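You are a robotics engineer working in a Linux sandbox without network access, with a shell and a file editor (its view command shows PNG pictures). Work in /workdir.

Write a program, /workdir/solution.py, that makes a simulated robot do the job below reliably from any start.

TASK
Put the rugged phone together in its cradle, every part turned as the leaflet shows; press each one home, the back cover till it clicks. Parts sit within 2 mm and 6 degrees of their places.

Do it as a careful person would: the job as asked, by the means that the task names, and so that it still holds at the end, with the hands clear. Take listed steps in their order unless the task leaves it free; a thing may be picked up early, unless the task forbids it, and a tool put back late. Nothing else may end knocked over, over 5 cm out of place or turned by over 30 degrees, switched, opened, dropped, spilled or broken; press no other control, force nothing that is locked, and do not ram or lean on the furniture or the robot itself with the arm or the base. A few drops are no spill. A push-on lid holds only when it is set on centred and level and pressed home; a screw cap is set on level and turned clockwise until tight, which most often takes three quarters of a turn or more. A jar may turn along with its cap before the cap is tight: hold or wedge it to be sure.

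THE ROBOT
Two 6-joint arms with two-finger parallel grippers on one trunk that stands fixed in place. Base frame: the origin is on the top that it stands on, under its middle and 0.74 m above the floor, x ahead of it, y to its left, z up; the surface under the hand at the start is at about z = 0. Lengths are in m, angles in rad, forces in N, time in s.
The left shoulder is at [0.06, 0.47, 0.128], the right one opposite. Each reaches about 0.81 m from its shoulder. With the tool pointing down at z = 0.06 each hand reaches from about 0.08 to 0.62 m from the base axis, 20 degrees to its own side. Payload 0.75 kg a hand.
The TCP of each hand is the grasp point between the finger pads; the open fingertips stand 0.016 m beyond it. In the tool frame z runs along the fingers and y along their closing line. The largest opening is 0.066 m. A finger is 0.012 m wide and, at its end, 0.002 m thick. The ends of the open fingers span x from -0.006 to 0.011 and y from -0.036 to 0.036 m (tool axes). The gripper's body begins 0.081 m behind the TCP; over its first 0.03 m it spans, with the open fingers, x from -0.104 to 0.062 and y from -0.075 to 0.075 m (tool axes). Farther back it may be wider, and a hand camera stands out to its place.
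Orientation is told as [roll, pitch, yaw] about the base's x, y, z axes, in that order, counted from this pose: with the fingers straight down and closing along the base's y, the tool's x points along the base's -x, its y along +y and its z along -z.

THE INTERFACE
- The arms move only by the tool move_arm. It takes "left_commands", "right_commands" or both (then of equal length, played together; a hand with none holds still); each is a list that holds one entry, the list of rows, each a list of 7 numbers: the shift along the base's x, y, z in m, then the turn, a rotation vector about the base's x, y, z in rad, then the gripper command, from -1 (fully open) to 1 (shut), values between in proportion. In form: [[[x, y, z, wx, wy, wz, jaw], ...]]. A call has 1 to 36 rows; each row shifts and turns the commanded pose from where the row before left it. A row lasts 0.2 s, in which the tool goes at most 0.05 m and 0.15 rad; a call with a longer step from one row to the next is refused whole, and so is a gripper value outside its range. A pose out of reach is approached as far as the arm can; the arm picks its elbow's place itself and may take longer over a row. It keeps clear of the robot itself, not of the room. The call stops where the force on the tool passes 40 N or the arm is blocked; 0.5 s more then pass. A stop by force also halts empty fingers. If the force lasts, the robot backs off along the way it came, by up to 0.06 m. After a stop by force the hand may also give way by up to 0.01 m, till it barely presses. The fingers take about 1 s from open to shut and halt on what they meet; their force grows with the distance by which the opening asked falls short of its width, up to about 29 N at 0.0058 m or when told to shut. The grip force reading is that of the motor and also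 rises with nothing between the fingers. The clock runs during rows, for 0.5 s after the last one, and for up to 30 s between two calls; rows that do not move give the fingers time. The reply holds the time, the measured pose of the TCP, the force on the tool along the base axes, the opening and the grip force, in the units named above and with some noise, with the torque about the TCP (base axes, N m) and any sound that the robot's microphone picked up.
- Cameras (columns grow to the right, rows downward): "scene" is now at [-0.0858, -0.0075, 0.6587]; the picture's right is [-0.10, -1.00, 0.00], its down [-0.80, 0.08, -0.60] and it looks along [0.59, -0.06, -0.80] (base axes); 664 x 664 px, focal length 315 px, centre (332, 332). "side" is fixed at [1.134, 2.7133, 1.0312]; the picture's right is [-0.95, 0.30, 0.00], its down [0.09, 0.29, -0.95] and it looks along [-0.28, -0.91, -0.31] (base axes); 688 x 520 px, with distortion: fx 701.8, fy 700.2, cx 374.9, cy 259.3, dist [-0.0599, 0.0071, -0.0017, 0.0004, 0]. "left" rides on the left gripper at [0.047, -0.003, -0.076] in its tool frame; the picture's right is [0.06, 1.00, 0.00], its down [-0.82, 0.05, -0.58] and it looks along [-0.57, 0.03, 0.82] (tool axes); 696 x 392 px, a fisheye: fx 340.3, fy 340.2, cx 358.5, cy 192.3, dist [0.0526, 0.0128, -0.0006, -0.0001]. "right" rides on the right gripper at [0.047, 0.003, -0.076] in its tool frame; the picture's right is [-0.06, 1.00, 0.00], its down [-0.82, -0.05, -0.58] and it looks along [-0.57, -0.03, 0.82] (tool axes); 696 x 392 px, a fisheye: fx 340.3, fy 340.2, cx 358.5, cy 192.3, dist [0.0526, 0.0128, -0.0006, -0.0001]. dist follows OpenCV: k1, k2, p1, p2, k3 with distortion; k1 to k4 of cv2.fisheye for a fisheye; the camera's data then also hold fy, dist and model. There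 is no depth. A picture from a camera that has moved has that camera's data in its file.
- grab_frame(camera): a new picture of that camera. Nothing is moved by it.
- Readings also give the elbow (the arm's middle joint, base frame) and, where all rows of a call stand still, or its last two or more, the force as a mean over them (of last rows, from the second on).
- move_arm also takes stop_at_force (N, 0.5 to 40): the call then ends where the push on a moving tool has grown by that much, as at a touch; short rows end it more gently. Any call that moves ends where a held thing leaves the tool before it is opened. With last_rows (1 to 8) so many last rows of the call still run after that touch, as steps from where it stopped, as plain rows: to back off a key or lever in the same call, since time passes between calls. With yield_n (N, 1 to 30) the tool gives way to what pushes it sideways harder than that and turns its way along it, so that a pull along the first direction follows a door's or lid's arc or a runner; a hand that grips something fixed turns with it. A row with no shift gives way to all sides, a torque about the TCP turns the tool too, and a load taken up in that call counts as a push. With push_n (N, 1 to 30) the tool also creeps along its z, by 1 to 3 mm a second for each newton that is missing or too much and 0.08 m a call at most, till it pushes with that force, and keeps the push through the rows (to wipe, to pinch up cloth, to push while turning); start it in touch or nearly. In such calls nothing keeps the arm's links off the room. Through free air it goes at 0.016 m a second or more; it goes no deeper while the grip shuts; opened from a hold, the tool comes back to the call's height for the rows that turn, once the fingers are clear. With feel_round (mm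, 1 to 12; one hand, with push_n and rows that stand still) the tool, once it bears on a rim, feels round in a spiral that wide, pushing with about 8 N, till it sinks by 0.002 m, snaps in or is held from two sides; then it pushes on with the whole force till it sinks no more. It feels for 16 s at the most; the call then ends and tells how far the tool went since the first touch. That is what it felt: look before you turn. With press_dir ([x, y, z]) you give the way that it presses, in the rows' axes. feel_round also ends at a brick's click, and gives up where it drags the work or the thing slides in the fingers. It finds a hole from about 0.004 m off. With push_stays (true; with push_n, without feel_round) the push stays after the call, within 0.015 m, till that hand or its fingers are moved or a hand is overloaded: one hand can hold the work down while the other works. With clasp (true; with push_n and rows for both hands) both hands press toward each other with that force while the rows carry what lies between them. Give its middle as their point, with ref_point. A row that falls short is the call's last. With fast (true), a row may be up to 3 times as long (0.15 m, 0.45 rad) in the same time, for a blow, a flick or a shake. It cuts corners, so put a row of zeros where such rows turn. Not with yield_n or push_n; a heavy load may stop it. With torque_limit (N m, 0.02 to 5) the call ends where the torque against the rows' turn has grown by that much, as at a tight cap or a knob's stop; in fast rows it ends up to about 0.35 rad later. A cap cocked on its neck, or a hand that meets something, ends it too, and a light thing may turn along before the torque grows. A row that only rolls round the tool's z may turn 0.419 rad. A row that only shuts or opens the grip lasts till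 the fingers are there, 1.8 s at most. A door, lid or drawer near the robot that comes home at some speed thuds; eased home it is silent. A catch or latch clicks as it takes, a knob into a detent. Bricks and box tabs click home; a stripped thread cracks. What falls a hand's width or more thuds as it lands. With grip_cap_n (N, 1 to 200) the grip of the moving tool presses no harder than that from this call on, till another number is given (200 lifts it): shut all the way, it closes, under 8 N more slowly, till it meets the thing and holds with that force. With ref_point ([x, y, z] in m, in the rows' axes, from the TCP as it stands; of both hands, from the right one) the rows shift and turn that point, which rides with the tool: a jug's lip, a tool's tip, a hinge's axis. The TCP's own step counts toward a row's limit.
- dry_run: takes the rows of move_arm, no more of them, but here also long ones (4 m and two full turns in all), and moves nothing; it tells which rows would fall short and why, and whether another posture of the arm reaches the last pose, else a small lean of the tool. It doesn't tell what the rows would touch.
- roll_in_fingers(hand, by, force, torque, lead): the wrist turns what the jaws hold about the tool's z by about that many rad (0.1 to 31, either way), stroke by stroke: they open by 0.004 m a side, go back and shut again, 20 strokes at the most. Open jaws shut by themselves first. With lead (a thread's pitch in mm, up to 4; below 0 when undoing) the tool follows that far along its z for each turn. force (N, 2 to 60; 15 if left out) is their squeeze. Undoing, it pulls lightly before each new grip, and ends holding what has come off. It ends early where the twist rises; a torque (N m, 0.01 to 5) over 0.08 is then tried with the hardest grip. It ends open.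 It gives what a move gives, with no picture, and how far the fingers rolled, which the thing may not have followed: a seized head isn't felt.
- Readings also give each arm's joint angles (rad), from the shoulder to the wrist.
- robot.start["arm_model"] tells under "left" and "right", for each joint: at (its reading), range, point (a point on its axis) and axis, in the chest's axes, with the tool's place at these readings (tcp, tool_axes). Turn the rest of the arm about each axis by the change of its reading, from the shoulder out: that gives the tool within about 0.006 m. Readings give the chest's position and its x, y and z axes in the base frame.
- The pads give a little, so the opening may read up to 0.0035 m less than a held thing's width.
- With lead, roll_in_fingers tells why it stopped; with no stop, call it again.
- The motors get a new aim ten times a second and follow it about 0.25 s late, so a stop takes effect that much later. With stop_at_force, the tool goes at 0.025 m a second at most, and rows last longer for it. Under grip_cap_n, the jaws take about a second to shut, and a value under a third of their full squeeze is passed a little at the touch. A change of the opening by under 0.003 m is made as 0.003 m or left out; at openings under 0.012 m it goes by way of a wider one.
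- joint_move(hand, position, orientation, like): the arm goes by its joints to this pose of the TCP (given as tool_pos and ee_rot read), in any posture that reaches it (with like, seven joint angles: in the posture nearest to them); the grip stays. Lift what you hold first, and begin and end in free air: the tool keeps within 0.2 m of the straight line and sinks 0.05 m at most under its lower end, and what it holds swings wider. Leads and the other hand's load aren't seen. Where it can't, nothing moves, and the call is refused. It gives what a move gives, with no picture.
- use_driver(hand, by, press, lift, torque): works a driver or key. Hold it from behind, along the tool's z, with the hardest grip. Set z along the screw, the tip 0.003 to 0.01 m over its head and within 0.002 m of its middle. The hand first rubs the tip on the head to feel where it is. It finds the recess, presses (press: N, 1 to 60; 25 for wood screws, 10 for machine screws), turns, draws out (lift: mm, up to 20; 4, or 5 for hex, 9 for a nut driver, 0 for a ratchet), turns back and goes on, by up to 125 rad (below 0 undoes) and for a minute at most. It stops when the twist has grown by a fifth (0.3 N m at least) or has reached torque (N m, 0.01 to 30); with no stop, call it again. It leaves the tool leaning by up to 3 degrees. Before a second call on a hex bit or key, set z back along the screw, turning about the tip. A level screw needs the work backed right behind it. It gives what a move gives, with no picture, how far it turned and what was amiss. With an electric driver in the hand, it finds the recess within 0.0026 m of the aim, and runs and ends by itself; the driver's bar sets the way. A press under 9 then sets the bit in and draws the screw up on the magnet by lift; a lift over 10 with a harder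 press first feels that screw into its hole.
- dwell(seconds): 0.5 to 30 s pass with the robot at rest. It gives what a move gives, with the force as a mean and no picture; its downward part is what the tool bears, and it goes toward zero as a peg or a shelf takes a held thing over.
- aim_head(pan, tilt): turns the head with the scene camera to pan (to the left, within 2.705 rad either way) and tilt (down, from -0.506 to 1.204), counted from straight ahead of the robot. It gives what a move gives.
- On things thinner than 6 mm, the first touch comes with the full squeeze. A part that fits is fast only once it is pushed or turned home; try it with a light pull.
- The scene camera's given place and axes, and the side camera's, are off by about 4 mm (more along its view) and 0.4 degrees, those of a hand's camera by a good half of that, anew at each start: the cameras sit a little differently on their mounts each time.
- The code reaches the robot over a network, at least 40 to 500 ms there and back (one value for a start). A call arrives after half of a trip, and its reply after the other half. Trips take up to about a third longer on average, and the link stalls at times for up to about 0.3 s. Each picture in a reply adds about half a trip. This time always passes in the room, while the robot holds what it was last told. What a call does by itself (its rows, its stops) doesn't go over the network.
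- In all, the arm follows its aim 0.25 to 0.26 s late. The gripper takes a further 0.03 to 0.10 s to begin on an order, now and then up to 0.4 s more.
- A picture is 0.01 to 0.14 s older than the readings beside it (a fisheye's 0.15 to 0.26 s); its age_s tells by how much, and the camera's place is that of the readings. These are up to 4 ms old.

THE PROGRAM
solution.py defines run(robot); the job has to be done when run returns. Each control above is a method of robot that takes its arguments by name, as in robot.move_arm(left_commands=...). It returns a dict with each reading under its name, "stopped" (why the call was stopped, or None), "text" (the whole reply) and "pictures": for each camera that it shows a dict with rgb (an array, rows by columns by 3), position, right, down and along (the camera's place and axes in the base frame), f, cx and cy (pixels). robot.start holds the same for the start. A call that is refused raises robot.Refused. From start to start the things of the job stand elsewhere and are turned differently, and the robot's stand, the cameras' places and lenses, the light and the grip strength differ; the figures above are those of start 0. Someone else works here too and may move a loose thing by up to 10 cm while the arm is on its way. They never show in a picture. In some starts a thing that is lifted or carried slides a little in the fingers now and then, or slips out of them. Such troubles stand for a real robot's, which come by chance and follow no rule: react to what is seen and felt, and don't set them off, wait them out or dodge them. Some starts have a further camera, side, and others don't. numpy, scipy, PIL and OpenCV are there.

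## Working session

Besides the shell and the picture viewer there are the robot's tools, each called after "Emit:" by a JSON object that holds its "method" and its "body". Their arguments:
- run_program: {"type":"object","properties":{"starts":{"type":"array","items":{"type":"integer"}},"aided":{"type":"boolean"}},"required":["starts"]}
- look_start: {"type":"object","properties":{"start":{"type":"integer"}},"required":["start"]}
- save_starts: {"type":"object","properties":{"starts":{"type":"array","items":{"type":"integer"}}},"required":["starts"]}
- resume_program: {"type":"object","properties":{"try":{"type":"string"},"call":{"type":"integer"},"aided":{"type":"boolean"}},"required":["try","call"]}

Start 0 reads:
time: 0.0
left_tool_pos: [0.3201, 0.1498, 0.2692]
left_ee_rot: [0.018, 0.014, -0.003]
left_force: [-0.1, 0.3, -0.8]
left_ft_torque: [-0.01, 0.01, -0.04]
left_grip_width: 0.066
left_finger_force: 0.0
left_joint angles: [0.888, 0.22, 0.0, 1.147, 0.0, 1.798, 0.883]
left_elbow: [0.1379, 0.3742, 0.4081]
right_tool_pos: [0.3363, -0.1034, 0.2147]
right_ee_rot: [-0.016, 0.014, 0.011]
right_force: [0.2, 0.3, -0.6]
right_ft_torque: [-0.03, -0.02, 0.07]
right_grip_width: 0.066
right_finger_force: 0.0
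right_joint angles: [0.925, 0.372, 0.0, 1.103, 0.002, 1.688, 0.913]
right_elbow: [0.1592, -0.3391, 0.3859]
chest position: [0.0001, 0.0001, 0.1282]
chest axes: [[1.0, 0.0004, 0.0], [-0.0004, 1.0, 0.0], [0.0, 0.0, 1.0]]
head pan, tilt: [-0.099, 0.93]
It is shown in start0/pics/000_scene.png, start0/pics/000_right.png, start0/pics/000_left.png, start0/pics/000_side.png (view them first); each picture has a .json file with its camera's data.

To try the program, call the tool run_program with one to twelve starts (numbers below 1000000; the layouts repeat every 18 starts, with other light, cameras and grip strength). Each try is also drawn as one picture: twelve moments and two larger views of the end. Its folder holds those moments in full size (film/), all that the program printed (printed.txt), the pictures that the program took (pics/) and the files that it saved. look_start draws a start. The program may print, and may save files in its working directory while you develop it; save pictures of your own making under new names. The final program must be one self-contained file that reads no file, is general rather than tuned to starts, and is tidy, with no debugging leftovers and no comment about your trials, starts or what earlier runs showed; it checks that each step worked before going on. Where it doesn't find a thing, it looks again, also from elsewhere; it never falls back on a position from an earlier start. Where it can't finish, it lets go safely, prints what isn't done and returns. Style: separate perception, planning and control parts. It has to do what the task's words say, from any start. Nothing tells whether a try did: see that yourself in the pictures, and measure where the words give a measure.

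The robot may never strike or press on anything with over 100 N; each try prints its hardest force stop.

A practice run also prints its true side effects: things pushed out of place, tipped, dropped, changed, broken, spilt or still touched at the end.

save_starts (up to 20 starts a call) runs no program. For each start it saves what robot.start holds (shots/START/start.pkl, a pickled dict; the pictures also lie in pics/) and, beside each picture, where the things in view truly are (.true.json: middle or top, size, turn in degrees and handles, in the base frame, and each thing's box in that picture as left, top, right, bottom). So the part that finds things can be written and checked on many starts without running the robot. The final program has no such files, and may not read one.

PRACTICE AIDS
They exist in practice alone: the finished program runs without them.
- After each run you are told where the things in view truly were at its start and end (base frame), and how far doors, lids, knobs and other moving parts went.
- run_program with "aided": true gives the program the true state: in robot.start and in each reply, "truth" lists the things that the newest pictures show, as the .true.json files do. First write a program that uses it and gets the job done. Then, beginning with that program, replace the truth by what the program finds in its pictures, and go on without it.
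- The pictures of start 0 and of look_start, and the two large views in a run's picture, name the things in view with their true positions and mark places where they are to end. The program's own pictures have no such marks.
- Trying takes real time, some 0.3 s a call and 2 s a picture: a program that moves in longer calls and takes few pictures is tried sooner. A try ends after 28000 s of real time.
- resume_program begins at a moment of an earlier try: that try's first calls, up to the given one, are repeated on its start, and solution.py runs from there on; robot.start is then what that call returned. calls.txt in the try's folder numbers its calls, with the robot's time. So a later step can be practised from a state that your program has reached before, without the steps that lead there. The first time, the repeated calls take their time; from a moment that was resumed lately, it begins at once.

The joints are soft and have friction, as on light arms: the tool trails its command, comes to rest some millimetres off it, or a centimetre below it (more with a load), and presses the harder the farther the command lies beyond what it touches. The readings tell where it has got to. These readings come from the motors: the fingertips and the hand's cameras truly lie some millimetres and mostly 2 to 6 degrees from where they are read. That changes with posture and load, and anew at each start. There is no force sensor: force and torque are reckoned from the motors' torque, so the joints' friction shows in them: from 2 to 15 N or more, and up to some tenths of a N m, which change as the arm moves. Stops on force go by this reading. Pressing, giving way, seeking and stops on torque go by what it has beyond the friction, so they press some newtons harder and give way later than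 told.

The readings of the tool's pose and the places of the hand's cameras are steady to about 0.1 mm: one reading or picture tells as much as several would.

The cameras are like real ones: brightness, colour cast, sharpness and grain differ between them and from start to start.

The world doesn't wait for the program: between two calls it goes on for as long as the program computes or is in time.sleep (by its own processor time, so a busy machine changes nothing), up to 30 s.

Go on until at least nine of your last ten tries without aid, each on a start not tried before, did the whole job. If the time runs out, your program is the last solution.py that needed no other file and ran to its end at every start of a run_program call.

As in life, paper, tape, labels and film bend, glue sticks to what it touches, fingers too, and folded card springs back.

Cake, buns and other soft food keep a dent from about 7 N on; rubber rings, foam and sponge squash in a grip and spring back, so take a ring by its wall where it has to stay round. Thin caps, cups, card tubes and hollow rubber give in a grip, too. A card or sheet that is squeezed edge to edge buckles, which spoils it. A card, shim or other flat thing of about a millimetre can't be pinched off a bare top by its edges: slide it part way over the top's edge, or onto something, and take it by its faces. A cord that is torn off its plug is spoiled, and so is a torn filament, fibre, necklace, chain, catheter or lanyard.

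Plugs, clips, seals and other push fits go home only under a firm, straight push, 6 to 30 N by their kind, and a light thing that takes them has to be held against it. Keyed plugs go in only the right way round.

```bash
cd /workdir; ls -laR . | head -50; for f in start0/pics/*.json; do echo $f; cat $f; echo; done; nproc; free -g; python3 -c "import cv2, scipy, numpy, sys; print(cv2.__version__, scipy.__version__, numpy.__version__, sys.version)"
```

```text
.:
total 16
drwxr-xr-x  4 agent agent 4096 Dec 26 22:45 .
drwxr-xr-x 22 root  root  4096 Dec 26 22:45 ..
drwxr-xr-x  2 agent agent 4096 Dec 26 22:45 pics
drwxr-xr-x  3 agent agent 4096 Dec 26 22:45 start0

./pics:
total 8
drwxr-xr-x 2 agent agent 4096 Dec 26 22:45 .
drwxr-xr-x 4 agent agent 4096 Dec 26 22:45 ..

./start0:
total 12
drwxr-xr-x 3 agent agent 4096 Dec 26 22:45 .
drwxr-xr-x 4 agent agent 4096 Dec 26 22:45 ..
drwxr-xr-x 2 agent agent 4096 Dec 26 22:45 pics

./start0/pics:
total 1956
drwxr-xr-x 2 agent agent   4096 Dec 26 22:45 .
drwxr-xr-x 3 agent agent   4096 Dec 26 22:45 ..
-rw-r--r-- 1 agent agent    275 Jan  1  1970 000_left.json
-rw-r--r-- 1 agent agent 441491 Jan  1  1970 000_left.png
-rw-r--r-- 1 agent agent    276 Jan  1  1970 000_right.json
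-rw-r--r-- 1 agent agent 364969 Jan  1  1970 000_right.png
-rw-r--r-- 1 agent agent    200 Jan  1  1970 000_scene.json
-rw-r--r-- 1 agent agent 708406 Jan  1  1970 000_scene.png
-rw-r--r-- 1 agent agent    275 Jan  1  1970 000_side.json
-rw-r--r-- 1 agent agent 455754 Jan  1  1970 000_side.png
start0/pics/000_left.json
{"position": [0.2735, 0.1463, 0.3465], "right": [-0.0543, 0.9984, 0.0184], "down": [0.8242, 0.0344, 0.5653], "along": [0.5638, 0.0458, -0.8247], "f": 340.3, "cx": 358.5, "cy": 192.3, "fy": 340.2, "dist": [0.0526, 0.0128, -0.0006, -0.0001], "model": "fisheye", "age_s": 0.209}
start0/pics/000_right.json
{"position": [0.29, -0.1002, 0.2899], "right": [0.0498, 0.9986, -0.0157], "down": [0.8244, -0.0322, 0.5652], "along": [0.5639, -0.0411, -0.8249], "f": 340.3, "cx": 358.5, "cy": 192.3, "fy": 340.2, "dist": [0.0526, 0.0128, -0.0006, -0.0001], "model": "fisheye", "age_s": 0.218}
start0/pics/000_scene.json
{"position": [-0.0858, -0.0075, 0.6587], "right": [-0.0994, -0.9951, 0.0], "down": [-0.7983, 0.0797, -0.597], "along": [0.5941, -0.0593, -0.8022], "f": 315.4, "cx": 332.0, "cy": 332.0, "age_s": 0.028}
start0/pics/000_side.json
{"position": [1.134, 2.7133, 1.0312], "right": [-0.9545, 0.2981, 0.0], "down": [0.0912, 0.2922, -0.952], "along": [-0.2838, -0.9087, -0.3061], "f": 701.8, "cx": 374.9, "cy": 259.3, "fy": 700.2, "dist": [-0.0599, 0.0071, -0.0017, 0.0004, 0], "model": "radial", "age_s": 0.026}
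2
               total        used        free      shared  buff/cache   available
Mem:               3           0           3           0           0           3
Swap:              0           0           0
4.12.0 1.16.1 2.3.5 3.13.15 (main, Aug  5 2026, 12:25:43) [GCC 15.3.0]
```

View /workdir/start0/pics/000_scene.png

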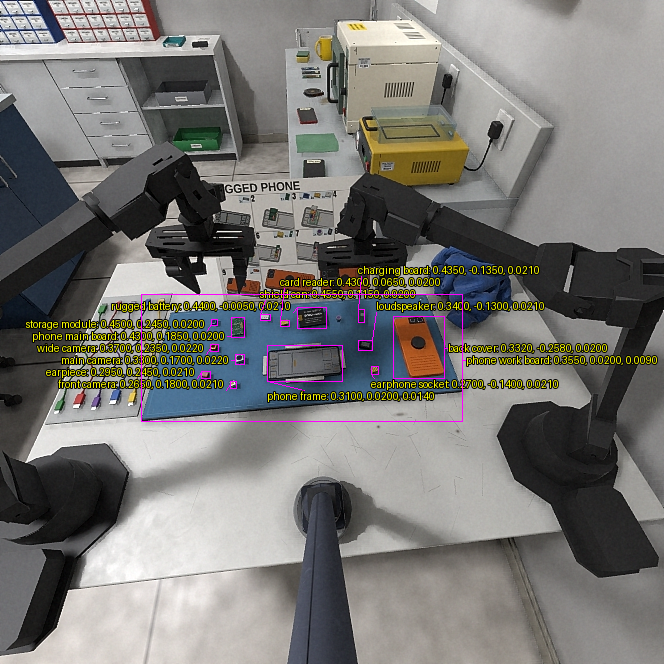

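View /workdir/start0/pics/000_right.png

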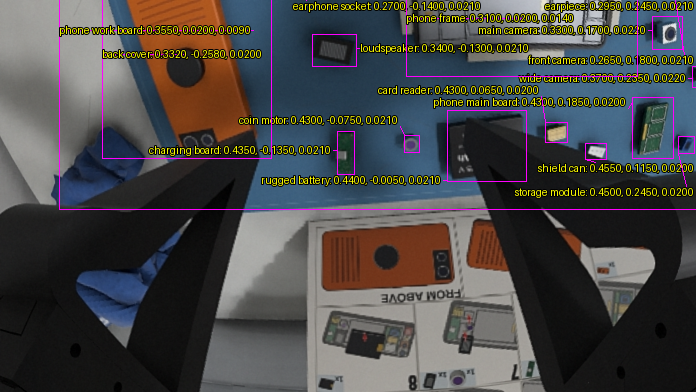

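View /workdir/start0/pics/000_left.png

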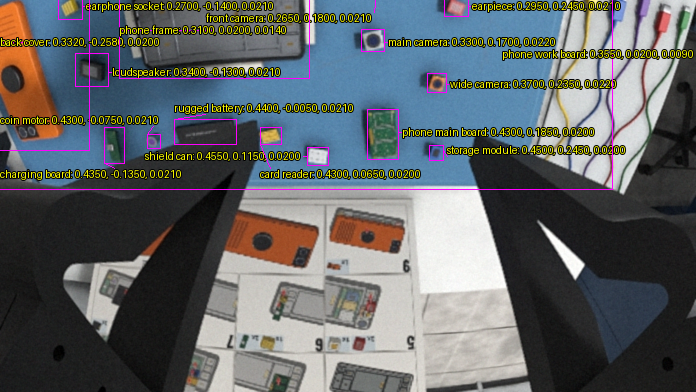

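View /workdir/start0/pics/000_side.png

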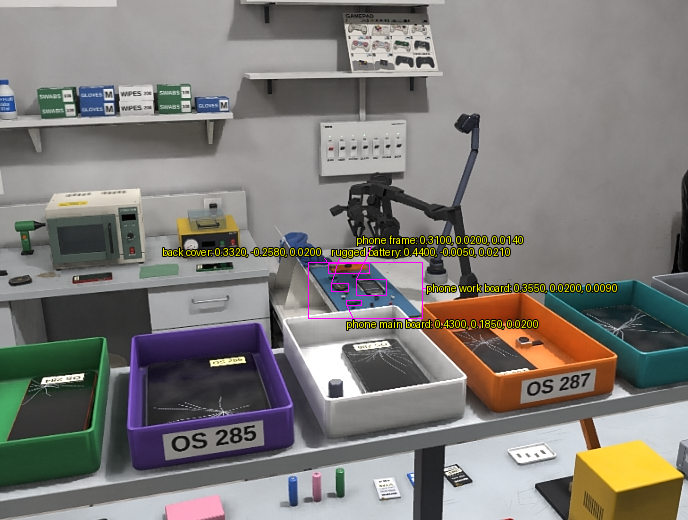

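Emit:
{"method": "save_starts", "body": {"starts": [0,1,2,3,4,5,6,7,8,9,10,11,12,13,14,15,16,17]}}

```text
shots/0: start.pkl, pics/000_scene.true.json, pics/000_right.true.json, pics/000_left.true.json, pics/000_side.true.json
shots/1: start.pkl, pics/000_scene.true.json, pics/000_right.true.json, pics/000_left.true.json, pics/000_side.true.json
shots/2: start.pkl, pics/000_scene.true.json, pics/000_right.true.json, pics/000_left.true.json, pics/000_side.true.json
shots/3: start.pkl, pics/000_scene.true.json, pics/000_right.true.json, pics/000_left.true.json, pics/000_side.true.json
shots/4: start.pkl, pics/000_scene.true.json, pics/000_right.true.json, pics/000_left.true.json, pics/000_side.true.json
shots/5: start.pkl, pics/000_scene.true.json, pics/000_right.true.json, pics/000_left.true.json, pics/000_side.true.json
shots/6: start.pkl, pics/000_scene.true.json, pics/000_right.true.json, pics/000_left.true.json, pics/000_side.true.json
shots/7: start.pkl, pics/000_scene.true.json, pics/000_right.true.json, pics/000_left.true.json, pics/000_side.true.json
shots/8: start.pkl, pics/000_scene.true.json, pics/000_right.true.json, pics/000_left.true.json, pics/000_side.true.json
shots/9: start.pkl, pics/000_scene.true.json, pics/000_right.true.json, pics/000_left.true.json, pics/000_side.true.json
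shots/10: start.pkl, pics/000_scene.true.json, pics/000_right.true.json, pics/000_left.true.json, pics/000_side.true.json
shots/11: start.pkl, pics/000_scene.true.json, pics/000_right.true.json, pics/000_left.true.json, pics/000_side.true.json
shots/12: start.pkl, pics/000_scene.true.json, pics/000_right.true.json, pics/000_left.true.json, pics/000_side.true.json
shots/13: start.pkl, pics/000_scene.true.json, pics/000_right.true.json, pics/000_left.true.json, pics/000_side.true.json
shots/14: start.pkl, pics/000_scene.true.json, pics/000_right.true.json, pics/000_left.true.json, pics/000_side.true.json
shots/15: start.pkl, pics/000_scene.true.json, pics/000_right.true.json, pics/000_left.true.json, pics/000_side.true.json
shots/16: start.pkl, pics/000_scene.true.json, pics/000_right.true.json, pics/000_left.true.json
shots/17: start.pkl, pics/000_scene.true.json, pics/000_right.true.json, pics/000_left.true.json, pics/000_side.true.json
```

```bash
cd /workdir; ls -R shots/0; cat shots/0/pics/000_scene.true.json; echo; python3 -c "
import pickle
s=pickle.load(open('shots/0/start.pkl','rb'))
for k,v in s.items():
    if k!='pictures': print(k, ':', v)
for k,v in s['pictures'].items(): print(k, {a:(b if a!='rgb' else b.shape) for a,b in v.items()})
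"
```

```text
shots/0:
pics
start.pkl

shots/0/pics:
000_left.json
000_left.png
000_left.true.json
000_right.json
000_right.png
000_right.true.json
000_scene.json
000_scene.png
000_scene.true.json
000_side.json
000_side.png
000_side.true.json
{"time_s": 0.0, "things": [{"name": "phone main board", "centre": [0.43, 0.185, 0.02], "size": [0.029, 0.056, 0.005], "yaw": -82.0, "tilt": 0, "foot_top_z": [0.017, 0.022], "box": [231, 317, 244, 337]}, {"name": "earpiece", "centre": [0.295, 0.245, 0.021], "size": [0.012, 0.015, 0.008], "yaw": -15.0, "tilt": 0, "foot_top_z": [0.017, 0.025], "box": [201, 371, 210, 378]}, {"name": "earphone socket", "centre": [0.27, -0.14, 0.021], "size": [0.014, 0.012, 0.008], "yaw": -76.0, "tilt": 0, "foot_top_z": [0.017, 0.025], "box": [371, 366, 378, 374]}, {"name": "loudspeaker", "centre": [0.34, -0.13, 0.021], "size": [0.018, 0.03, 0.008], "yaw": -20.0, "tilt": 0, "foot_top_z": [0.017, 0.026], "box": [358, 340, 372, 350]}, {"name": "coin motor", "centre": [0.43, -0.075, 0.021], "size": [0.013, 0.013, 0.008], "yaw": -90.0, "tilt": 0, "foot_top_z": [0.017, 0.025]}, {"name": "rugged battery", "centre": [0.44, -0.005, 0.021], "size": [0.068, 0.056, 0.008], "yaw": -85.0, "tilt": 0, "foot_top_z": [0.017, 0.026], "box": [297, 307, 326, 328]}, {"name": "shield can", "centre": [0.455, 0.115, 0.02], "size": [0.02, 0.017, 0.005], "yaw": -100.0, "tilt": 0, "foot_top_z": [0.017, 0.022], "box": [260, 314, 270, 320]}, {"name": "card reader", "centre": [0.43, 0.065, 0.02], "size": [0.019, 0.013, 0.005], "yaw": -78.0, "tilt": 0, "foot_top_z": [0.017, 0.022], "box": [280, 320, 289, 326]}, {"name": "storage module", "centre": [0.45, 0.245, 0.02], "size": [0.016, 0.012, 0.005], "yaw": -10.0, "tilt": 0, "foot_top_z": [0.017, 0.022], "box": [211, 319, 217, 325]}, {"name":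 "main camera", "centre": [0.33, 0.17, 0.022], "size": [0.017, 0.017, 0.01], "yaw": -75.0, "tilt": 0, "foot_top_z": [0.017, 0.027], "box": [235, 354, 244, 364]}, {"name": "wide camera", "centre": [0.37, 0.235, 0.022], "size": [0.014, 0.014, 0.01], "yaw": -102.0, "tilt": 0, "foot_top_z": [0.017, 0.027], "box": [210, 344, 218, 351]}, {"name": "front camera", "centre": [0.265, 0.18, 0.021], "size": [0.011, 0.011, 0.008], "yaw": -70.0, "tilt": 0, "foot_top_z": [0.017, 0.025], "box": [230, 381, 236, 388]}, {"name": "charging board", "centre": [0.435, -0.135, 0.021], "size": [0.014, 0.042, 0.007], "yaw": -100.0, "tilt": 0, "foot_top_z": [0.017, 0.024], "box": [358, 309, 364, 322]}, {"name": "back cover", "centre": [0.332, -0.258, 0.02], "size": [0.172, 0.082, 0.02], "yaw": -179.0, "tilt": 0, "foot_top_z": [0.01, 0.03], "box": [393, 316, 444, 378]}, {"name": "phone frame", "centre": [0.31, 0.02, 0.014], "size": [0.172, 0.082, 0.008], "yaw": -90.0, "tilt": 0, "foot_top_z": [0.01, 0.018], "box": [267, 345, 342, 381]}, {"name": "phone work board", "centre": [0.355, 0.02, 0.009], "size": [0.7, 0.3, 0.017], "yaw": -90.0, "tilt": 0, "foot_top_z": [0.0, 0.017], "box": [141, 294, 462, 421]}]}
stopped : None
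text : time: 0.0
left_tool_pos: [0.3201, 0.1498, 0.2692]
left_ee_rot: [0.018, 0.014, -0.003]
left_force: [-0.1, 0.3, -0.8]
left_ft_torque: [-0.01, 0.01, -0.04]
left_grip_width: 0.066
left_finger_force: 0.0
left_joint angles: [0.888, 0.22, 0.0, 1.147, 0.0, 1.798, 0.883]
left_elbow: [0.1379, 0.3742, 0.4081]
right_tool_pos: [0.3363, -0.1034, 0.2147]
right_ee_rot: [-0.016, 0.014, 0.011]
right_force: [0.2, 0.3, -0.6]
right_ft_torque: [-0.03, -0.02, 0.07]
right_grip_width: 0.066
right_finger_force: 0.0
right_joint angles: [0.925, 0.372, 0.0, 1.103, 0.002, 1.688, 0.913]
right_elbow: [0.1592, -0.3391, 0.3859]
chest position: [0.0001, 0.0001, 0.1282]
chest axes: [[1.0, 0.0004, 0.0], [-0.0004, 1.0, 0.0], [0.0, 0.0, 1.0]]
head pan, tilt: [-0.099, 0.93]
time : 0.0
left_tool_pos : [0.3201, 0.1498, 0.2692]
left_ee_rot : [0.018, 0.014, -0.003]
left_force : [-0.1, 0.3, -0.8]
left_ft_torque : [-0.01, 0.01, -0.04]
left_grip_width : 0.066
left_finger_force : 0.0
left_joint angles : [0.888, 0.22, 0.0, 1.147, 0.0, 1.798, 0.883]
left_elbow : [0.1379, 0.3742, 0.4081]
right_tool_pos : [0.3363, -0.1034, 0.2147]
right_ee_rot : [-0.016, 0.014, 0.011]
right_force : [0.2, 0.3, -0.6]
right_ft_torque : [-0.03, -0.02, 0.07]
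right_grip_width : 0.066
right_finger_force : 0.0
right_joint angles : [0.925, 0.372, 0.0, 1.103, 0.002, 1.688, 0.913]
right_elbow : [0.1592, -0.3391, 0.3859]
chest position : [0.0001, 0.0001, 0.1282]
chest axes : [[1.0, 0.0004, 0.0], [-0.0004, 1.0, 0.0], [0.0, 0.0, 1.0]]
head pan, tilt : [-0.099, 0.93]
arm_model : {'left': {'at': [0.88855, 0.21904, 0.0, 1.14686, 0.00052, 1.79769, 0.88331], 'range': [[-3.05433, 3.05433], [-1.81514, 1.22173], [0.0, 0.0], [0.03491, 3.10669], [-3.05433, 3.05433], [-1.8326, 2.19911], [-3.05433, 3.05433]], 'point': [[0.06, 0.47, -0.048], [0.06, 0.47, 0.0], [0.06, 0.47, 0.0], [0.1378, 0.3743, 0.2799], [0.2612, 0.2223, 0.3206], [0.323, 0.1463, 0.3409], [0.3215, 0.1481, 0.2362]], 'axis': [[0.0, 0.0, -1.0], [0.7761, 0.6306, 0.0], [0.0, 0.0, 0.0], [0.7761, 0.6306, 0.0], [-0.6174, 0.7599, -0.2034], [0.7762, 0.6305, -0.0005], [0.0143, -0.0168, 0.9998]], 'slides': [False, False, False, False, False, False, False], 'tcp': [0.3202, 0.1497, 0.1412], 'tool_axes': [[-0.9999, 0.0045, 0.0136], [0.0047, 0.9998, 0.0168], [-0.0135, 0.0168, -0.9998]]}, 'right': {'at': [0.9245, 0.37228, 0.0, 1.1027, 0.00192, 1.68791, 0.91281], 'range': [[-3.05433, 3.05433], [-1.81514, 1.22173], [0.0, 0.0], [0.03491, 3.10669], [-3.05433, 3.05433], [-1.8326, 2.19911], [-3.05433, 3.05433]], 'point': [[0.06, -0.47, -0.048], [0.06, -0.47, 0.0], [0.06, -0.47, 0.0], [0.1591, -0.3386, 0.2578], [0.279, -0.1797, 0.2769], [0.339, -0.1002, 0.2865], [0.3375, -0.1019, 0.1817]], 'axis': [[0.0, 0.0, 1.0], [-0.7983, 0.6023, 0.0], [0.0, 0.0, 0.0], [-0.7983, 0.6023, 0.0], [0.5995, 0.7946, 0.0955], [-0.7984, 0.6021, 0.0019], [-0.0144, -0.016, -0.9998]], 'slides': [False, False, False, False, False, False, False], 'tcp': [0.3362, -0.1034, 0.0868], 'tool_axes': [[-0.9998, -0.0109, 0.0138], [-0.0112,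 0.9998, -0.0158], [-0.0136, -0.016, -0.9998]]}}
scene {'position': array([-0.0858, -0.0075,  0.6587]), 'right': array([-0.0994, -0.9951,  0.    ]), 'down': array([-0.7983,  0.0797, -0.597 ]), 'along': array([ 0.5941, -0.0593, -0.8022]), 'f': 315.4, 'cx': 332.0, 'cy': 332.0, 'age_s': 0.028, 'rgb': (664, 664, 3)}
right {'position': array([ 0.29  , -0.1002,  0.2899]), 'right': array([ 0.0498,  0.9986, -0.0157]), 'down': array([ 0.8244, -0.0322,  0.5652]), 'along': array([ 0.5639, -0.0411, -0.8249]), 'f': 340.3, 'cx': 358.5, 'cy': 192.3, 'fy': 340.2, 'dist': array([ 0.0526,  0.0128, -0.0006, -0.0001]), 'model': 'fisheye', 'age_s': 0.218, 'rgb': (392, 696, 3)}
left {'position': array([0.2735, 0.1463, 0.3465]), 'right': array([-0.0543,  0.9984,  0.0184]), 'down': array([0.8242, 0.0344, 0.5653]), 'along': array([ 0.5638,  0.0458, -0.8247]), 'f': 340.3, 'cx': 358.5, 'cy': 192.3, 'fy': 340.2, 'dist': array([ 0.0526,  0.0128, -0.0006, -0.0001]), 'model': 'fisheye', 'age_s': 0.209, 'rgb': (392, 696, 3)}
side {'position': array([1.134 , 2.7133, 1.0312]), 'right': array([-0.9545,  0.2981,  0.    ]), 'down': array([ 0.0912,  0.2922, -0.952 ]), 'along': array([-0.2838, -0.9087, -0.3061]), 'f': 701.8, 'cx': 374.9, 'cy': 259.3, 'fy': 700.2, 'dist': array([-0.0599,  0.0071, -0.0017,  0.0004,  0.    ]), 'model': 'radial', 'age_s': 0.026, 'rgb': (520, 688, 3)}
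```

Emit:
{"method": "look_start", "body": {"start": 1}}

```text
time: 0.0
left_tool_pos: [0.2996, 0.1887, 0.2592]
left_ee_rot: [0.014, 0.014, -0.003]
left_force: [0.6, -0.5, 0.4]
left_ft_torque: [-0.03, 0.0, 0.01]
left_grip_width: 0.066
left_finger_force: 0.2
left_joint angles: [0.864, 0.054, 0.0, 1.401, 0.002, 1.707, 0.86]
left_elbow: [0.109, 0.4128, 0.4238]
right_tool_pos: [0.3289, -0.124, 0.2155]
right_ee_rot: [-0.014, 0.016, 0.01]
right_force: [1.0, -0.3, 0.3]
right_ft_torque: [0.0, 0.02, 0.0]
right_grip_width: 0.066
right_finger_force: 0.1
right_joint angles: [0.909, 0.29, 0.0, 1.225, 0.003, 1.648, 0.899]
right_elbow: [0.148, -0.357, 0.3991]
chest position: [0.0001, -0.0001, 0.128]
chest axes: [[1.0, 0.0004, 0.0], [-0.0004, 1.0, 0.0], [0.0, 0.0, 1.0]]
head pan, tilt: [-0.052, 0.922]
pictures: runs/002_start1/pics/000_scene.png, runs/002_start1/pics/000_right.png, runs/002_start1/pics/000_left.png, runs/002_start1/pics/000_side.png
```

```bash
cd /workdir; python3 -c "
import json
names=None
for s in range(18):
    d=json.load(open(f'shots/{s}/pics/000_scene.true.json'))
    print('start',s, len(d['things']))
    for t in d['things']:
        print('   %-18s'%t['name'], t['centre'], t['size'], t['yaw'], t['foot_top_z'])
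" | head -150
python3 -c "
from PIL import Image
W=Image.new('RGB',(664*3,400*3))
for i in range(9):
    im=Image.open(f'shots/{i}/pics/000_scene.png').crop((0,100,664,500))
    W.paste(im,((i%3)*664,(i//3)*400))
W.save('pics/m0.png')
W=Image.new('RGB',(664*3,400*3))
for i in range(9):
    im=Image.open(f'shots/{i+9}/pics/000_scene.png').crop((0,100,664,500))
    W.paste(im,((i%3)*664,(i//3)*400))
W.save('pics/m1.png')
"
```

```text
start 0 16
   phone main board   [0.43, 0.185, 0.02] [0.029, 0.056, 0.005] -82.0 [0.017, 0.022]
   earpiece           [0.295, 0.245, 0.021] [0.012, 0.015, 0.008] -15.0 [0.017, 0.025]
   earphone socket    [0.27, -0.14, 0.021] [0.014, 0.012, 0.008] -76.0 [0.017, 0.025]
   loudspeaker        [0.34, -0.13, 0.021] [0.018, 0.03, 0.008] -20.0 [0.017, 0.026]
   coin motor         [0.43, -0.075, 0.021] [0.013, 0.013, 0.008] -90.0 [0.017, 0.025]
   rugged battery     [0.44, -0.005, 0.021] [0.068, 0.056, 0.008] -85.0 [0.017, 0.026]
   shield can         [0.455, 0.115, 0.02] [0.02, 0.017, 0.005] -100.0 [0.017, 0.022]
   card reader        [0.43, 0.065, 0.02] [0.019, 0.013, 0.005] -78.0 [0.017, 0.022]
   storage module     [0.45, 0.245, 0.02] [0.016, 0.012, 0.005] -10.0 [0.017, 0.022]
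   main camera        [0.33, 0.17, 0.022] [0.017, 0.017, 0.01] -75.0 [0.017, 0.027]
   wide camera        [0.37, 0.235, 0.022] [0.014, 0.014, 0.01] -102.0 [0.017, 0.027]
   front camera       [0.265, 0.18, 0.021] [0.011, 0.011, 0.008] -70.0 [0.017, 0.025]
   charging board     [0.435, -0.135, 0.021] [0.014, 0.042, 0.007] -100.0 [0.017, 0.024]
   back cover         [0.332, -0.258, 0.02] [0.172, 0.082, 0.02] -179.0 [0.01, 0.03]
   phone frame        [0.31, 0.02, 0.014] [0.172, 0.082, 0.008] -90.0 [0.01, 0.018]
   phone work board   [0.355, 0.02, 0.009] [0.7, 0.3, 0.017] -90.0 [0.0, 0.017]
start 1 16
   phone main board   [0.38, 0.185, 0.02] [0.029, 0.056, 0.005] -82.0 [0.017, 0.022]
   earpiece           [0.245, 0.245, 0.021] [0.012, 0.015, 0.008] -15.0 [0.017, 0.025]
   earphone socket    [0.22, -0.14, 0.021] [0.014, 0.012, 0.008] -76.0 [0.017, 0.025]
   loudspeaker        [0.29, -0.13, 0.021] [0.018, 0.03, 0.008] -20.0 [0.017, 0.026]
   coin motor         [0.38, -0.075, 0.021] [0.013, 0.013, 0.008] -90.0 [0.017, 0.025]
   rugged battery     [0.39, -0.005, 0.021] [0.068, 0.056, 0.008] -85.0 [0.017, 0.026]
   shield can         [0.405, 0.115, 0.02] [0.02, 0.017, 0.005] -100.0 [0.017, 0.022]
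   card reader        [0.38, 0.065, 0.02] [0.019, 0.013, 0.005] -78.0 [0.017, 0.022]
   storage module     [0.4, 0.245, 0.02] [0.016, 0.012, 0.005] -10.0 [0.017, 0.022]
   main camera        [0.28, 0.17, 0.022] [0.017, 0.017, 0.01] -75.0 [0.017, 0.027]
   wide camera        [0.32, 0.235, 0.022] [0.014, 0.014, 0.01] -102.0 [0.017, 0.027]
   front camera       [0.215, 0.18, 0.021] [0.011, 0.011, 0.008] -70.0 [0.017, 0.025]
   charging board     [0.385, -0.135, 0.021] [0.014, 0.042, 0.007] -100.0 [0.017, 0.024]
   back cover         [0.205, -0.264, 0.02] [0.172, 0.082, 0.02] -130.0 [0.01, 0.03]
   phone work board   [0.305, 0.02, 0.009] [0.7, 0.3, 0.017] -90.0 [0.0, 0.017]
   phone frame        [0.26, 0.02, 0.014] [0.172, 0.082, 0.008] -90.0 [0.01, 0.018]
start 2 16
   phone main board   [0.38, 0.185, 0.02] [0.029, 0.056, 0.005] -82.0 [0.017, 0.022]
   earpiece           [0.245, 0.245, 0.021] [0.012, 0.015, 0.008] -15.0 [0.017, 0.025]
   earphone socket    [0.22, -0.14, 0.021] [0.014, 0.012, 0.008] -76.0 [0.017, 0.025]
   loudspeaker        [0.29, -0.13, 0.021] [0.018, 0.03, 0.008] -20.0 [0.017, 0.026]
   coin motor         [0.38, -0.075, 0.021] [0.013, 0.013, 0.008] -90.0 [0.017, 0.025]
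   rugged battery     [0.39, -0.005, 0.021] [0.068, 0.056, 0.008] -85.0 [0.017, 0.026]
   shield can         [0.405, 0.115, 0.02] [0.02, 0.017, 0.005] -100.0 [0.017, 0.022]
   card reader        [0.38, 0.065, 0.02] [0.019, 0.013, 0.005] -78.0 [0.017, 0.022]
   storage module     [0.4, 0.245, 0.02] [0.016, 0.012, 0.005] -10.0 [0.017, 0.022]
   main camera        [0.28, 0.17, 0.022] [0.017, 0.017, 0.01] -75.0 [0.017, 0.027]
   wide camera        [0.32, 0.235, 0.022] [0.014, 0.014, 0.01] -102.0 [0.017, 0.027]
   front camera       [0.215, 0.18, 0.021] [0.011, 0.011, 0.008] -70.0 [0.017, 0.025]
   charging board     [0.385, -0.135, 0.021] [0.014, 0.042, 0.007] -100.0 [0.017, 0.024]
   back cover         [0.292, -0.259, 0.02] [0.172, 0.082, 0.02] 38.0 [0.01, 0.03]
   phone work board   [0.305, 0.02, 0.009] [0.7, 0.3, 0.017] -90.0 [0.0, 0.017]
   phone frame        [0.26, 0.02, 0.014] [0.172, 0.082, 0.008] -90.0 [0.01, 0.018]
start 3 16
   phone main board   [0.43, 0.135, 0.02] [0.029, 0.056, 0.005] -82.0 [0.017, 0.022]
   earpiece           [0.295, 0.195, 0.021] [0.012, 0.015, 0.008] -15.0 [0.017, 0.025]
   earphone socket    [0.27, -0.19, 0.021] [0.014, 0.012, 0.008] -76.0 [0.017, 0.025]
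   loudspeaker        [0.34, -0.18, 0.021] [0.018, 0.03, 0.008] -20.0 [0.017, 0.026]
   coin motor         [0.43, -0.125, 0.021] [0.013, 0.013, 0.008] -90.0 [0.017, 0.025]
   rugged battery     [0.44, -0.055, 0.021] [0.068, 0.056, 0.008] -85.0 [0.017, 0.026]
   shield can         [0.455, 0.065, 0.02] [0.02, 0.017, 0.005] -100.0 [0.017, 0.022]
   card reader        [0.43, 0.015, 0.02] [0.019, 0.013, 0.005] -78.0 [0.017, 0.022]
   storage module     [0.45, 0.195, 0.02] [0.016, 0.012, 0.005] -10.0 [0.017, 0.022]
   main camera        [0.33, 0.12, 0.022] [0.017, 0.017, 0.01] -75.0 [0.017, 0.027]
   wide camera        [0.37, 0.185, 0.022] [0.014, 0.014, 0.01] -102.0 [0.017, 0.027]
   front camera       [0.265, 0.13, 0.021] [0.011, 0.011, 0.008] -70.0 [0.017, 0.025]
   charging board     [0.435, -0.185, 0.021] [0.014, 0.042, 0.007] -100.0 [0.017, 0.024]
   back cover         [0.301, -0.31, 0.02] [0.172, 0.082, 0.02] 85.0 [0.01, 0.03]
   phone work board   [0.355, -0.03, 0.009] [0.7, 0.3, 0.017] -90.0 [0.0, 0.017]
   phone frame        [0.31, -0.03, 0.014] [0.172, 0.082, 0.008] -90.0 [0.01, 0.018]
start 4 16
   phone main board   [0.38, 0.185, 0.02] [0.029, 0.056, 0.005] -82.0 [0.017, 0.022]
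   earpiece           [0.245, 0.245, 0.021] [0.012, 0.015, 0.008] -15.0 [0.017, 0.025]
   earphone socket    [0.22, -0.14, 0.021] [0.014, 0.012, 0.008] -76.0 [0.017, 0.025]
   loudspeaker        [0.29, -0.13, 0.021] [0.018, 0.03, 0.008] -20.0 [0.017, 0.026]
   coin motor         [0.38, -0.075, 0.021] [0.013, 0.013, 0.008] -90.0 [0.017, 0.025]
   rugged battery     [0.39, -0.005, 0.021] [0.068, 0.056, 0.008] -85.0 [0.017, 0.026]
   shield can         [0.405, 0.115, 0.02] [0.02, 0.017, 0.005] -100.0 [0.017, 0.022]
   card reader        [0.38, 0.065, 0.02] [0.019, 0.013, 0.005] -78.0 [0.017, 0.022]
   storage module     [0.4, 0.245, 0.02] [0.016, 0.012, 0.005] -10.0 [0.017, 0.022]
   main camera        [0.28, 0.17, 0.022] [0.017, 0.017, 0.01] -75.0 [0.017, 0.027]
   wide camera        [0.32, 0.235, 0.022] [0.014, 0.014, 0.01] -102.0 [0.017, 0.027]
   front camera       [0.215, 0.18, 0.021] [0.011, 0.011, 0.008] -70.0 [0.017, 0.025]
   charging board     [0.385, -0.135, 0.021] [0.014, 0.042, 0.007] -100.0 [0.017, 0.024]
   back cover         [0.32, -0.235, 0.02] [0.172, 0.082, 0.02] 0.0 [0.01, 0.03]
   phone work board   [0.305, 0.02, 0.009] [0.7, 0.3, 0.017] -90.0 [0.0, 0.017]
   phone frame        [0.26, 0.02, 0.014] [0.172, 0.082, 0.008] -90.0 [0.01, 0.018]
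start 5 16
   phone main board   [0.38, 0.185, 0.02] [0.029, 0.056, 0.005] -82.0 [0.017, 0.022]
   earpiece           [0.245, 0.245, 0.021] [0.012, 0.015, 0.008] -15.0 [0.017, 0.025]
   earphone socket    [0.22, -0.14, 0.021] [0.014, 0.012, 0.008] -76.0 [0.017, 0.025]
   loudspeaker        [0.29, -0.13, 0.021] [0.018, 0.03, 0.008] -20.0 [0.017, 0.026]
   coin motor         [0.38, -0.075, 0.021] [0.013, 0.013, 0.008] -90.0 [0.017, 0.025]
   rugged battery     [0.39, -0.005, 0.021] [0.068, 0.056, 0.008] -85.0 [0.017, 0.026]
   shield can         [0.405, 0.115, 0.02] [0.02, 0.017, 0.005] -100.0 [0.017, 0.022]
   card reader        [0.38, 0.065, 0.02] [0.019, 0.013, 0.005] -78.0 [0.017, 0.022]
   storage module     [0.4, 0.245, 0.02] [0.016, 0.012, 0.005] -10.0 [0.017, 0.022]
   main camera        [0.28, 0.17, 0.022] [0.017, 0.017, 0.01] -75.0 [0.017, 0.027]
   wide camera        [0.32, 0.235, 0.022] [0.014, 0.014, 0.01] -102.0 [0.017, 0.027]
   front camera       [0.215, 0.18, 0.021] [0.011, 0.011, 0.008] -70.0 [0.017, 0.025]
   charging board     [0.385, -0.135, 0.021] [0.014, 0.042, 0.007] -100.0 [0.017, 0.024]
   back cover         [0.309, -0.273, 0.02] [0.172, 0.082, 0.02] 168.0 [0.01, 0.03]
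   phone work board   [0.305, 0.02, 0.009] [0.7, 0.3, 0.017] -90.0 [0.0, 0.017]
   phone frame        [0.26, 0.02, 0.014] [0.172, 0.082, 0.008] -90.0 [0.01, 0.018]
start 6 16
   phone main board   [0.38, 0.135, 0.02] [0.029, 0.056, 0.005] -82.0 [0.017, 0.022]
   earpiece           [0.245, 0.195, 0.021] [0.012, 0.015, 0.008] -15.0 [0.017, 0.025]
   earphone socket    [0.22, -0.19, 0.021] [0.014, 0.012, 0.008] -76.0 [0.017, 0.025]
   loudspeaker        [0.29, -0.18, 0.021] [0.018, 0.03, 0.008] -20.0 [0.017, 0.026]
   coin motor         [0.38, -0.125, 0.021] [0.013, 0.013, 0.008] -90.0 [0.017, 0.025]
   rugged battery     [0.39, -0.055, 0.021] [0.068, 0.056, 0.008] -85.0 [0.017, 0.026]
   shield can         [0.405, 0.065, 0.02] [0.02, 0.017, 0.005] -100.0 [0.017, 0.022]
   card reader        [0.38, 0.015, 0.02] [0.019, 0.013, 0.005] -78.0 [0.017, 0.022]
   storage module     [0.4, 0.195, 0.02] [0.016, 0.012, 0.005] -10.0 [0.017, 0.022]
   main camera        [0.28, 0.12, 0.022] [0.017, 0.017, 0.01] -75.0 [0.017, 0.027]
   wide camera        [0.32, 0.185, 0.022] [0.014, 0.014, 0.01] -102.0 [0.017, 0.027]
   front camera       [0.215, 0.13, 0.021] [0.011, 0.011, 0.008] -70.0 [0.017, 0.025]
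   charging board     [0.385, -0.185, 0.021] [0.014, 0.042, 0.007] -100.0 [0.017, 0.024]
   back cover         [0.327, -0.265, 0.02] [0.172, 0.082, 0.02] -9.0 [0.01, 0.03]
   phone frame        [0.26, -0.03, 0.014] [0.172, 0.082, 0.008] -90.0 [0.01, 0.018]
   phone work board   [0.305, -0.03, 0.009] [0.7, 0.3, 0.017] -90.0 [0.0, 0.017]
start 7 16
   phone main board   [0.38, 0.185, 0.02] [0.029, 0.056, 0.005] -82.0 [0.017, 0.022]
   earpiece           [0.245, 0.245, 0.021] [0.012, 0.015, 0.008] -15.0 [0.017, 0.025]
   earphone socket    [0.22, -0.14, 0.021] [0.014, 0.012, 0.008] -76.0 [0.017, 0.025]
   loudspeaker        [0.29, -0.13, 0.021] [0.018, 0.03, 0.008] -20.0 [0.017, 0.026]
   coin motor         [0.38, -0.075, 0.021] [0.013, 0.013, 0.008] -90.0 [0.017, 0.025]
   rugged battery     [0.39, -0.005, 0.021] [0.068, 0.056, 0.008] -85.0 [0.017, 0.026]
   shield can         [0.405, 0.115, 0.02] [0.02, 0.017, 0.005] -100.0 [0.017, 0.022]
   card reader        [0.38, 0.065, 0.02] [0.019, 0.013, 0.005] -78.0 [0.017, 0.022]
   storage module     [0.4, 0.245, 0.02] [0.016, 0.012, 0.005] -10.0 [0.017, 0.022]
   main camera        [0.28, 0.17, 0.022] [0.017, 0.017, 0.01] -75.0 [0.017, 0.027]
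   wide camera        [0.32, 0.235, 0.022] [0.014, 0.014, 0.01] -102.0 [0.017, 0.027]
   front camera       [0.215, 0.18, 0.021] [0.011, 0.011, 0.008] -70.0 [0.017, 0.025]
   charging board     [0.385, -0.135, 0.021] [0.014, 0.042, 0.007] -100.0 [0.017, 0.024]
   back cover         [0.209, -0.244, 0.02] [0.172, 0.082, 0.02] 155.0 [0.01, 0.03]
   phone work board   [0.305, 0.02, 0.009] [0.7, 0.3, 0.017] -90.0 [0.0, 0.017]
   phone frame        [0.26, 0.02, 0.014] [0.172, 0.082, 0.008] -90.0 [0.01, 0.018]
start 8 16
   phone main board   [0.43, 0.185, 0.02] [0.029, 0.056, 0.005] -82.0 [0.017, 0.022]
   earpiece           [0.295, 0.245, 0.021] [0.012, 0.015, 0.008] -15.0 [0.017, 0.025]
   earphone socket    [0.27, -0.14, 0.021] [0.014, 0.012, 0.008] -76.0 [0.017, 0.025]
   loudspeaker        [0.34, -0.13, 0.021] [0.018, 0.03, 0.008] -20.0 [0.017, 0.026]
   coin motor         [0.43, -0.075, 0.021] [0.013, 0.013, 0.008] -90.0 [0.017, 0.025]
   rugged battery     [0.44, -0.005, 0.021] [0.068, 0.056, 0.008] -85.0 [0.017, 0.026]
   shield can         [0.455, 0.115, 0.02] [0.02, 0.017, 0.005] -100.0 [0.017, 0.022]
   card reader        [0.43, 0.065, 0.02] [0.019, 0.013, 0.005] -78.0 [0.017, 0.022]
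   storage module     [0.45, 0.245, 0.02] [0.016, 0.012, 0.005] -10.0 [0.017, 0.022]
   main camera        [0.33, 0.17, 0.022] [0.017, 0.017, 0.01] -75.0 [0.017, 0.027]
   wide camera        [0.37, 0.235, 0.022] [0.014, 0.014, 0.01] -102.0 [0.017, 0.027]
   front camera       [0.265, 0.18, 0.021] [0.011, 0.011, 0.008] -70.0 [0.017, 0.025]
   charging board     [0.435, -0.135, 0.021] [0.014, 0.042, 0.007] -100.0 [0.017, 0.024]Traceback (most recent call last):
  File "<string>", line 8, in <module>
    print('   %-18s'%t['name'], t['centre'], t['size'], t['yaw'], t['foot_top_z'])
                                             ~^^^^^^^^
KeyError: 'size'
```

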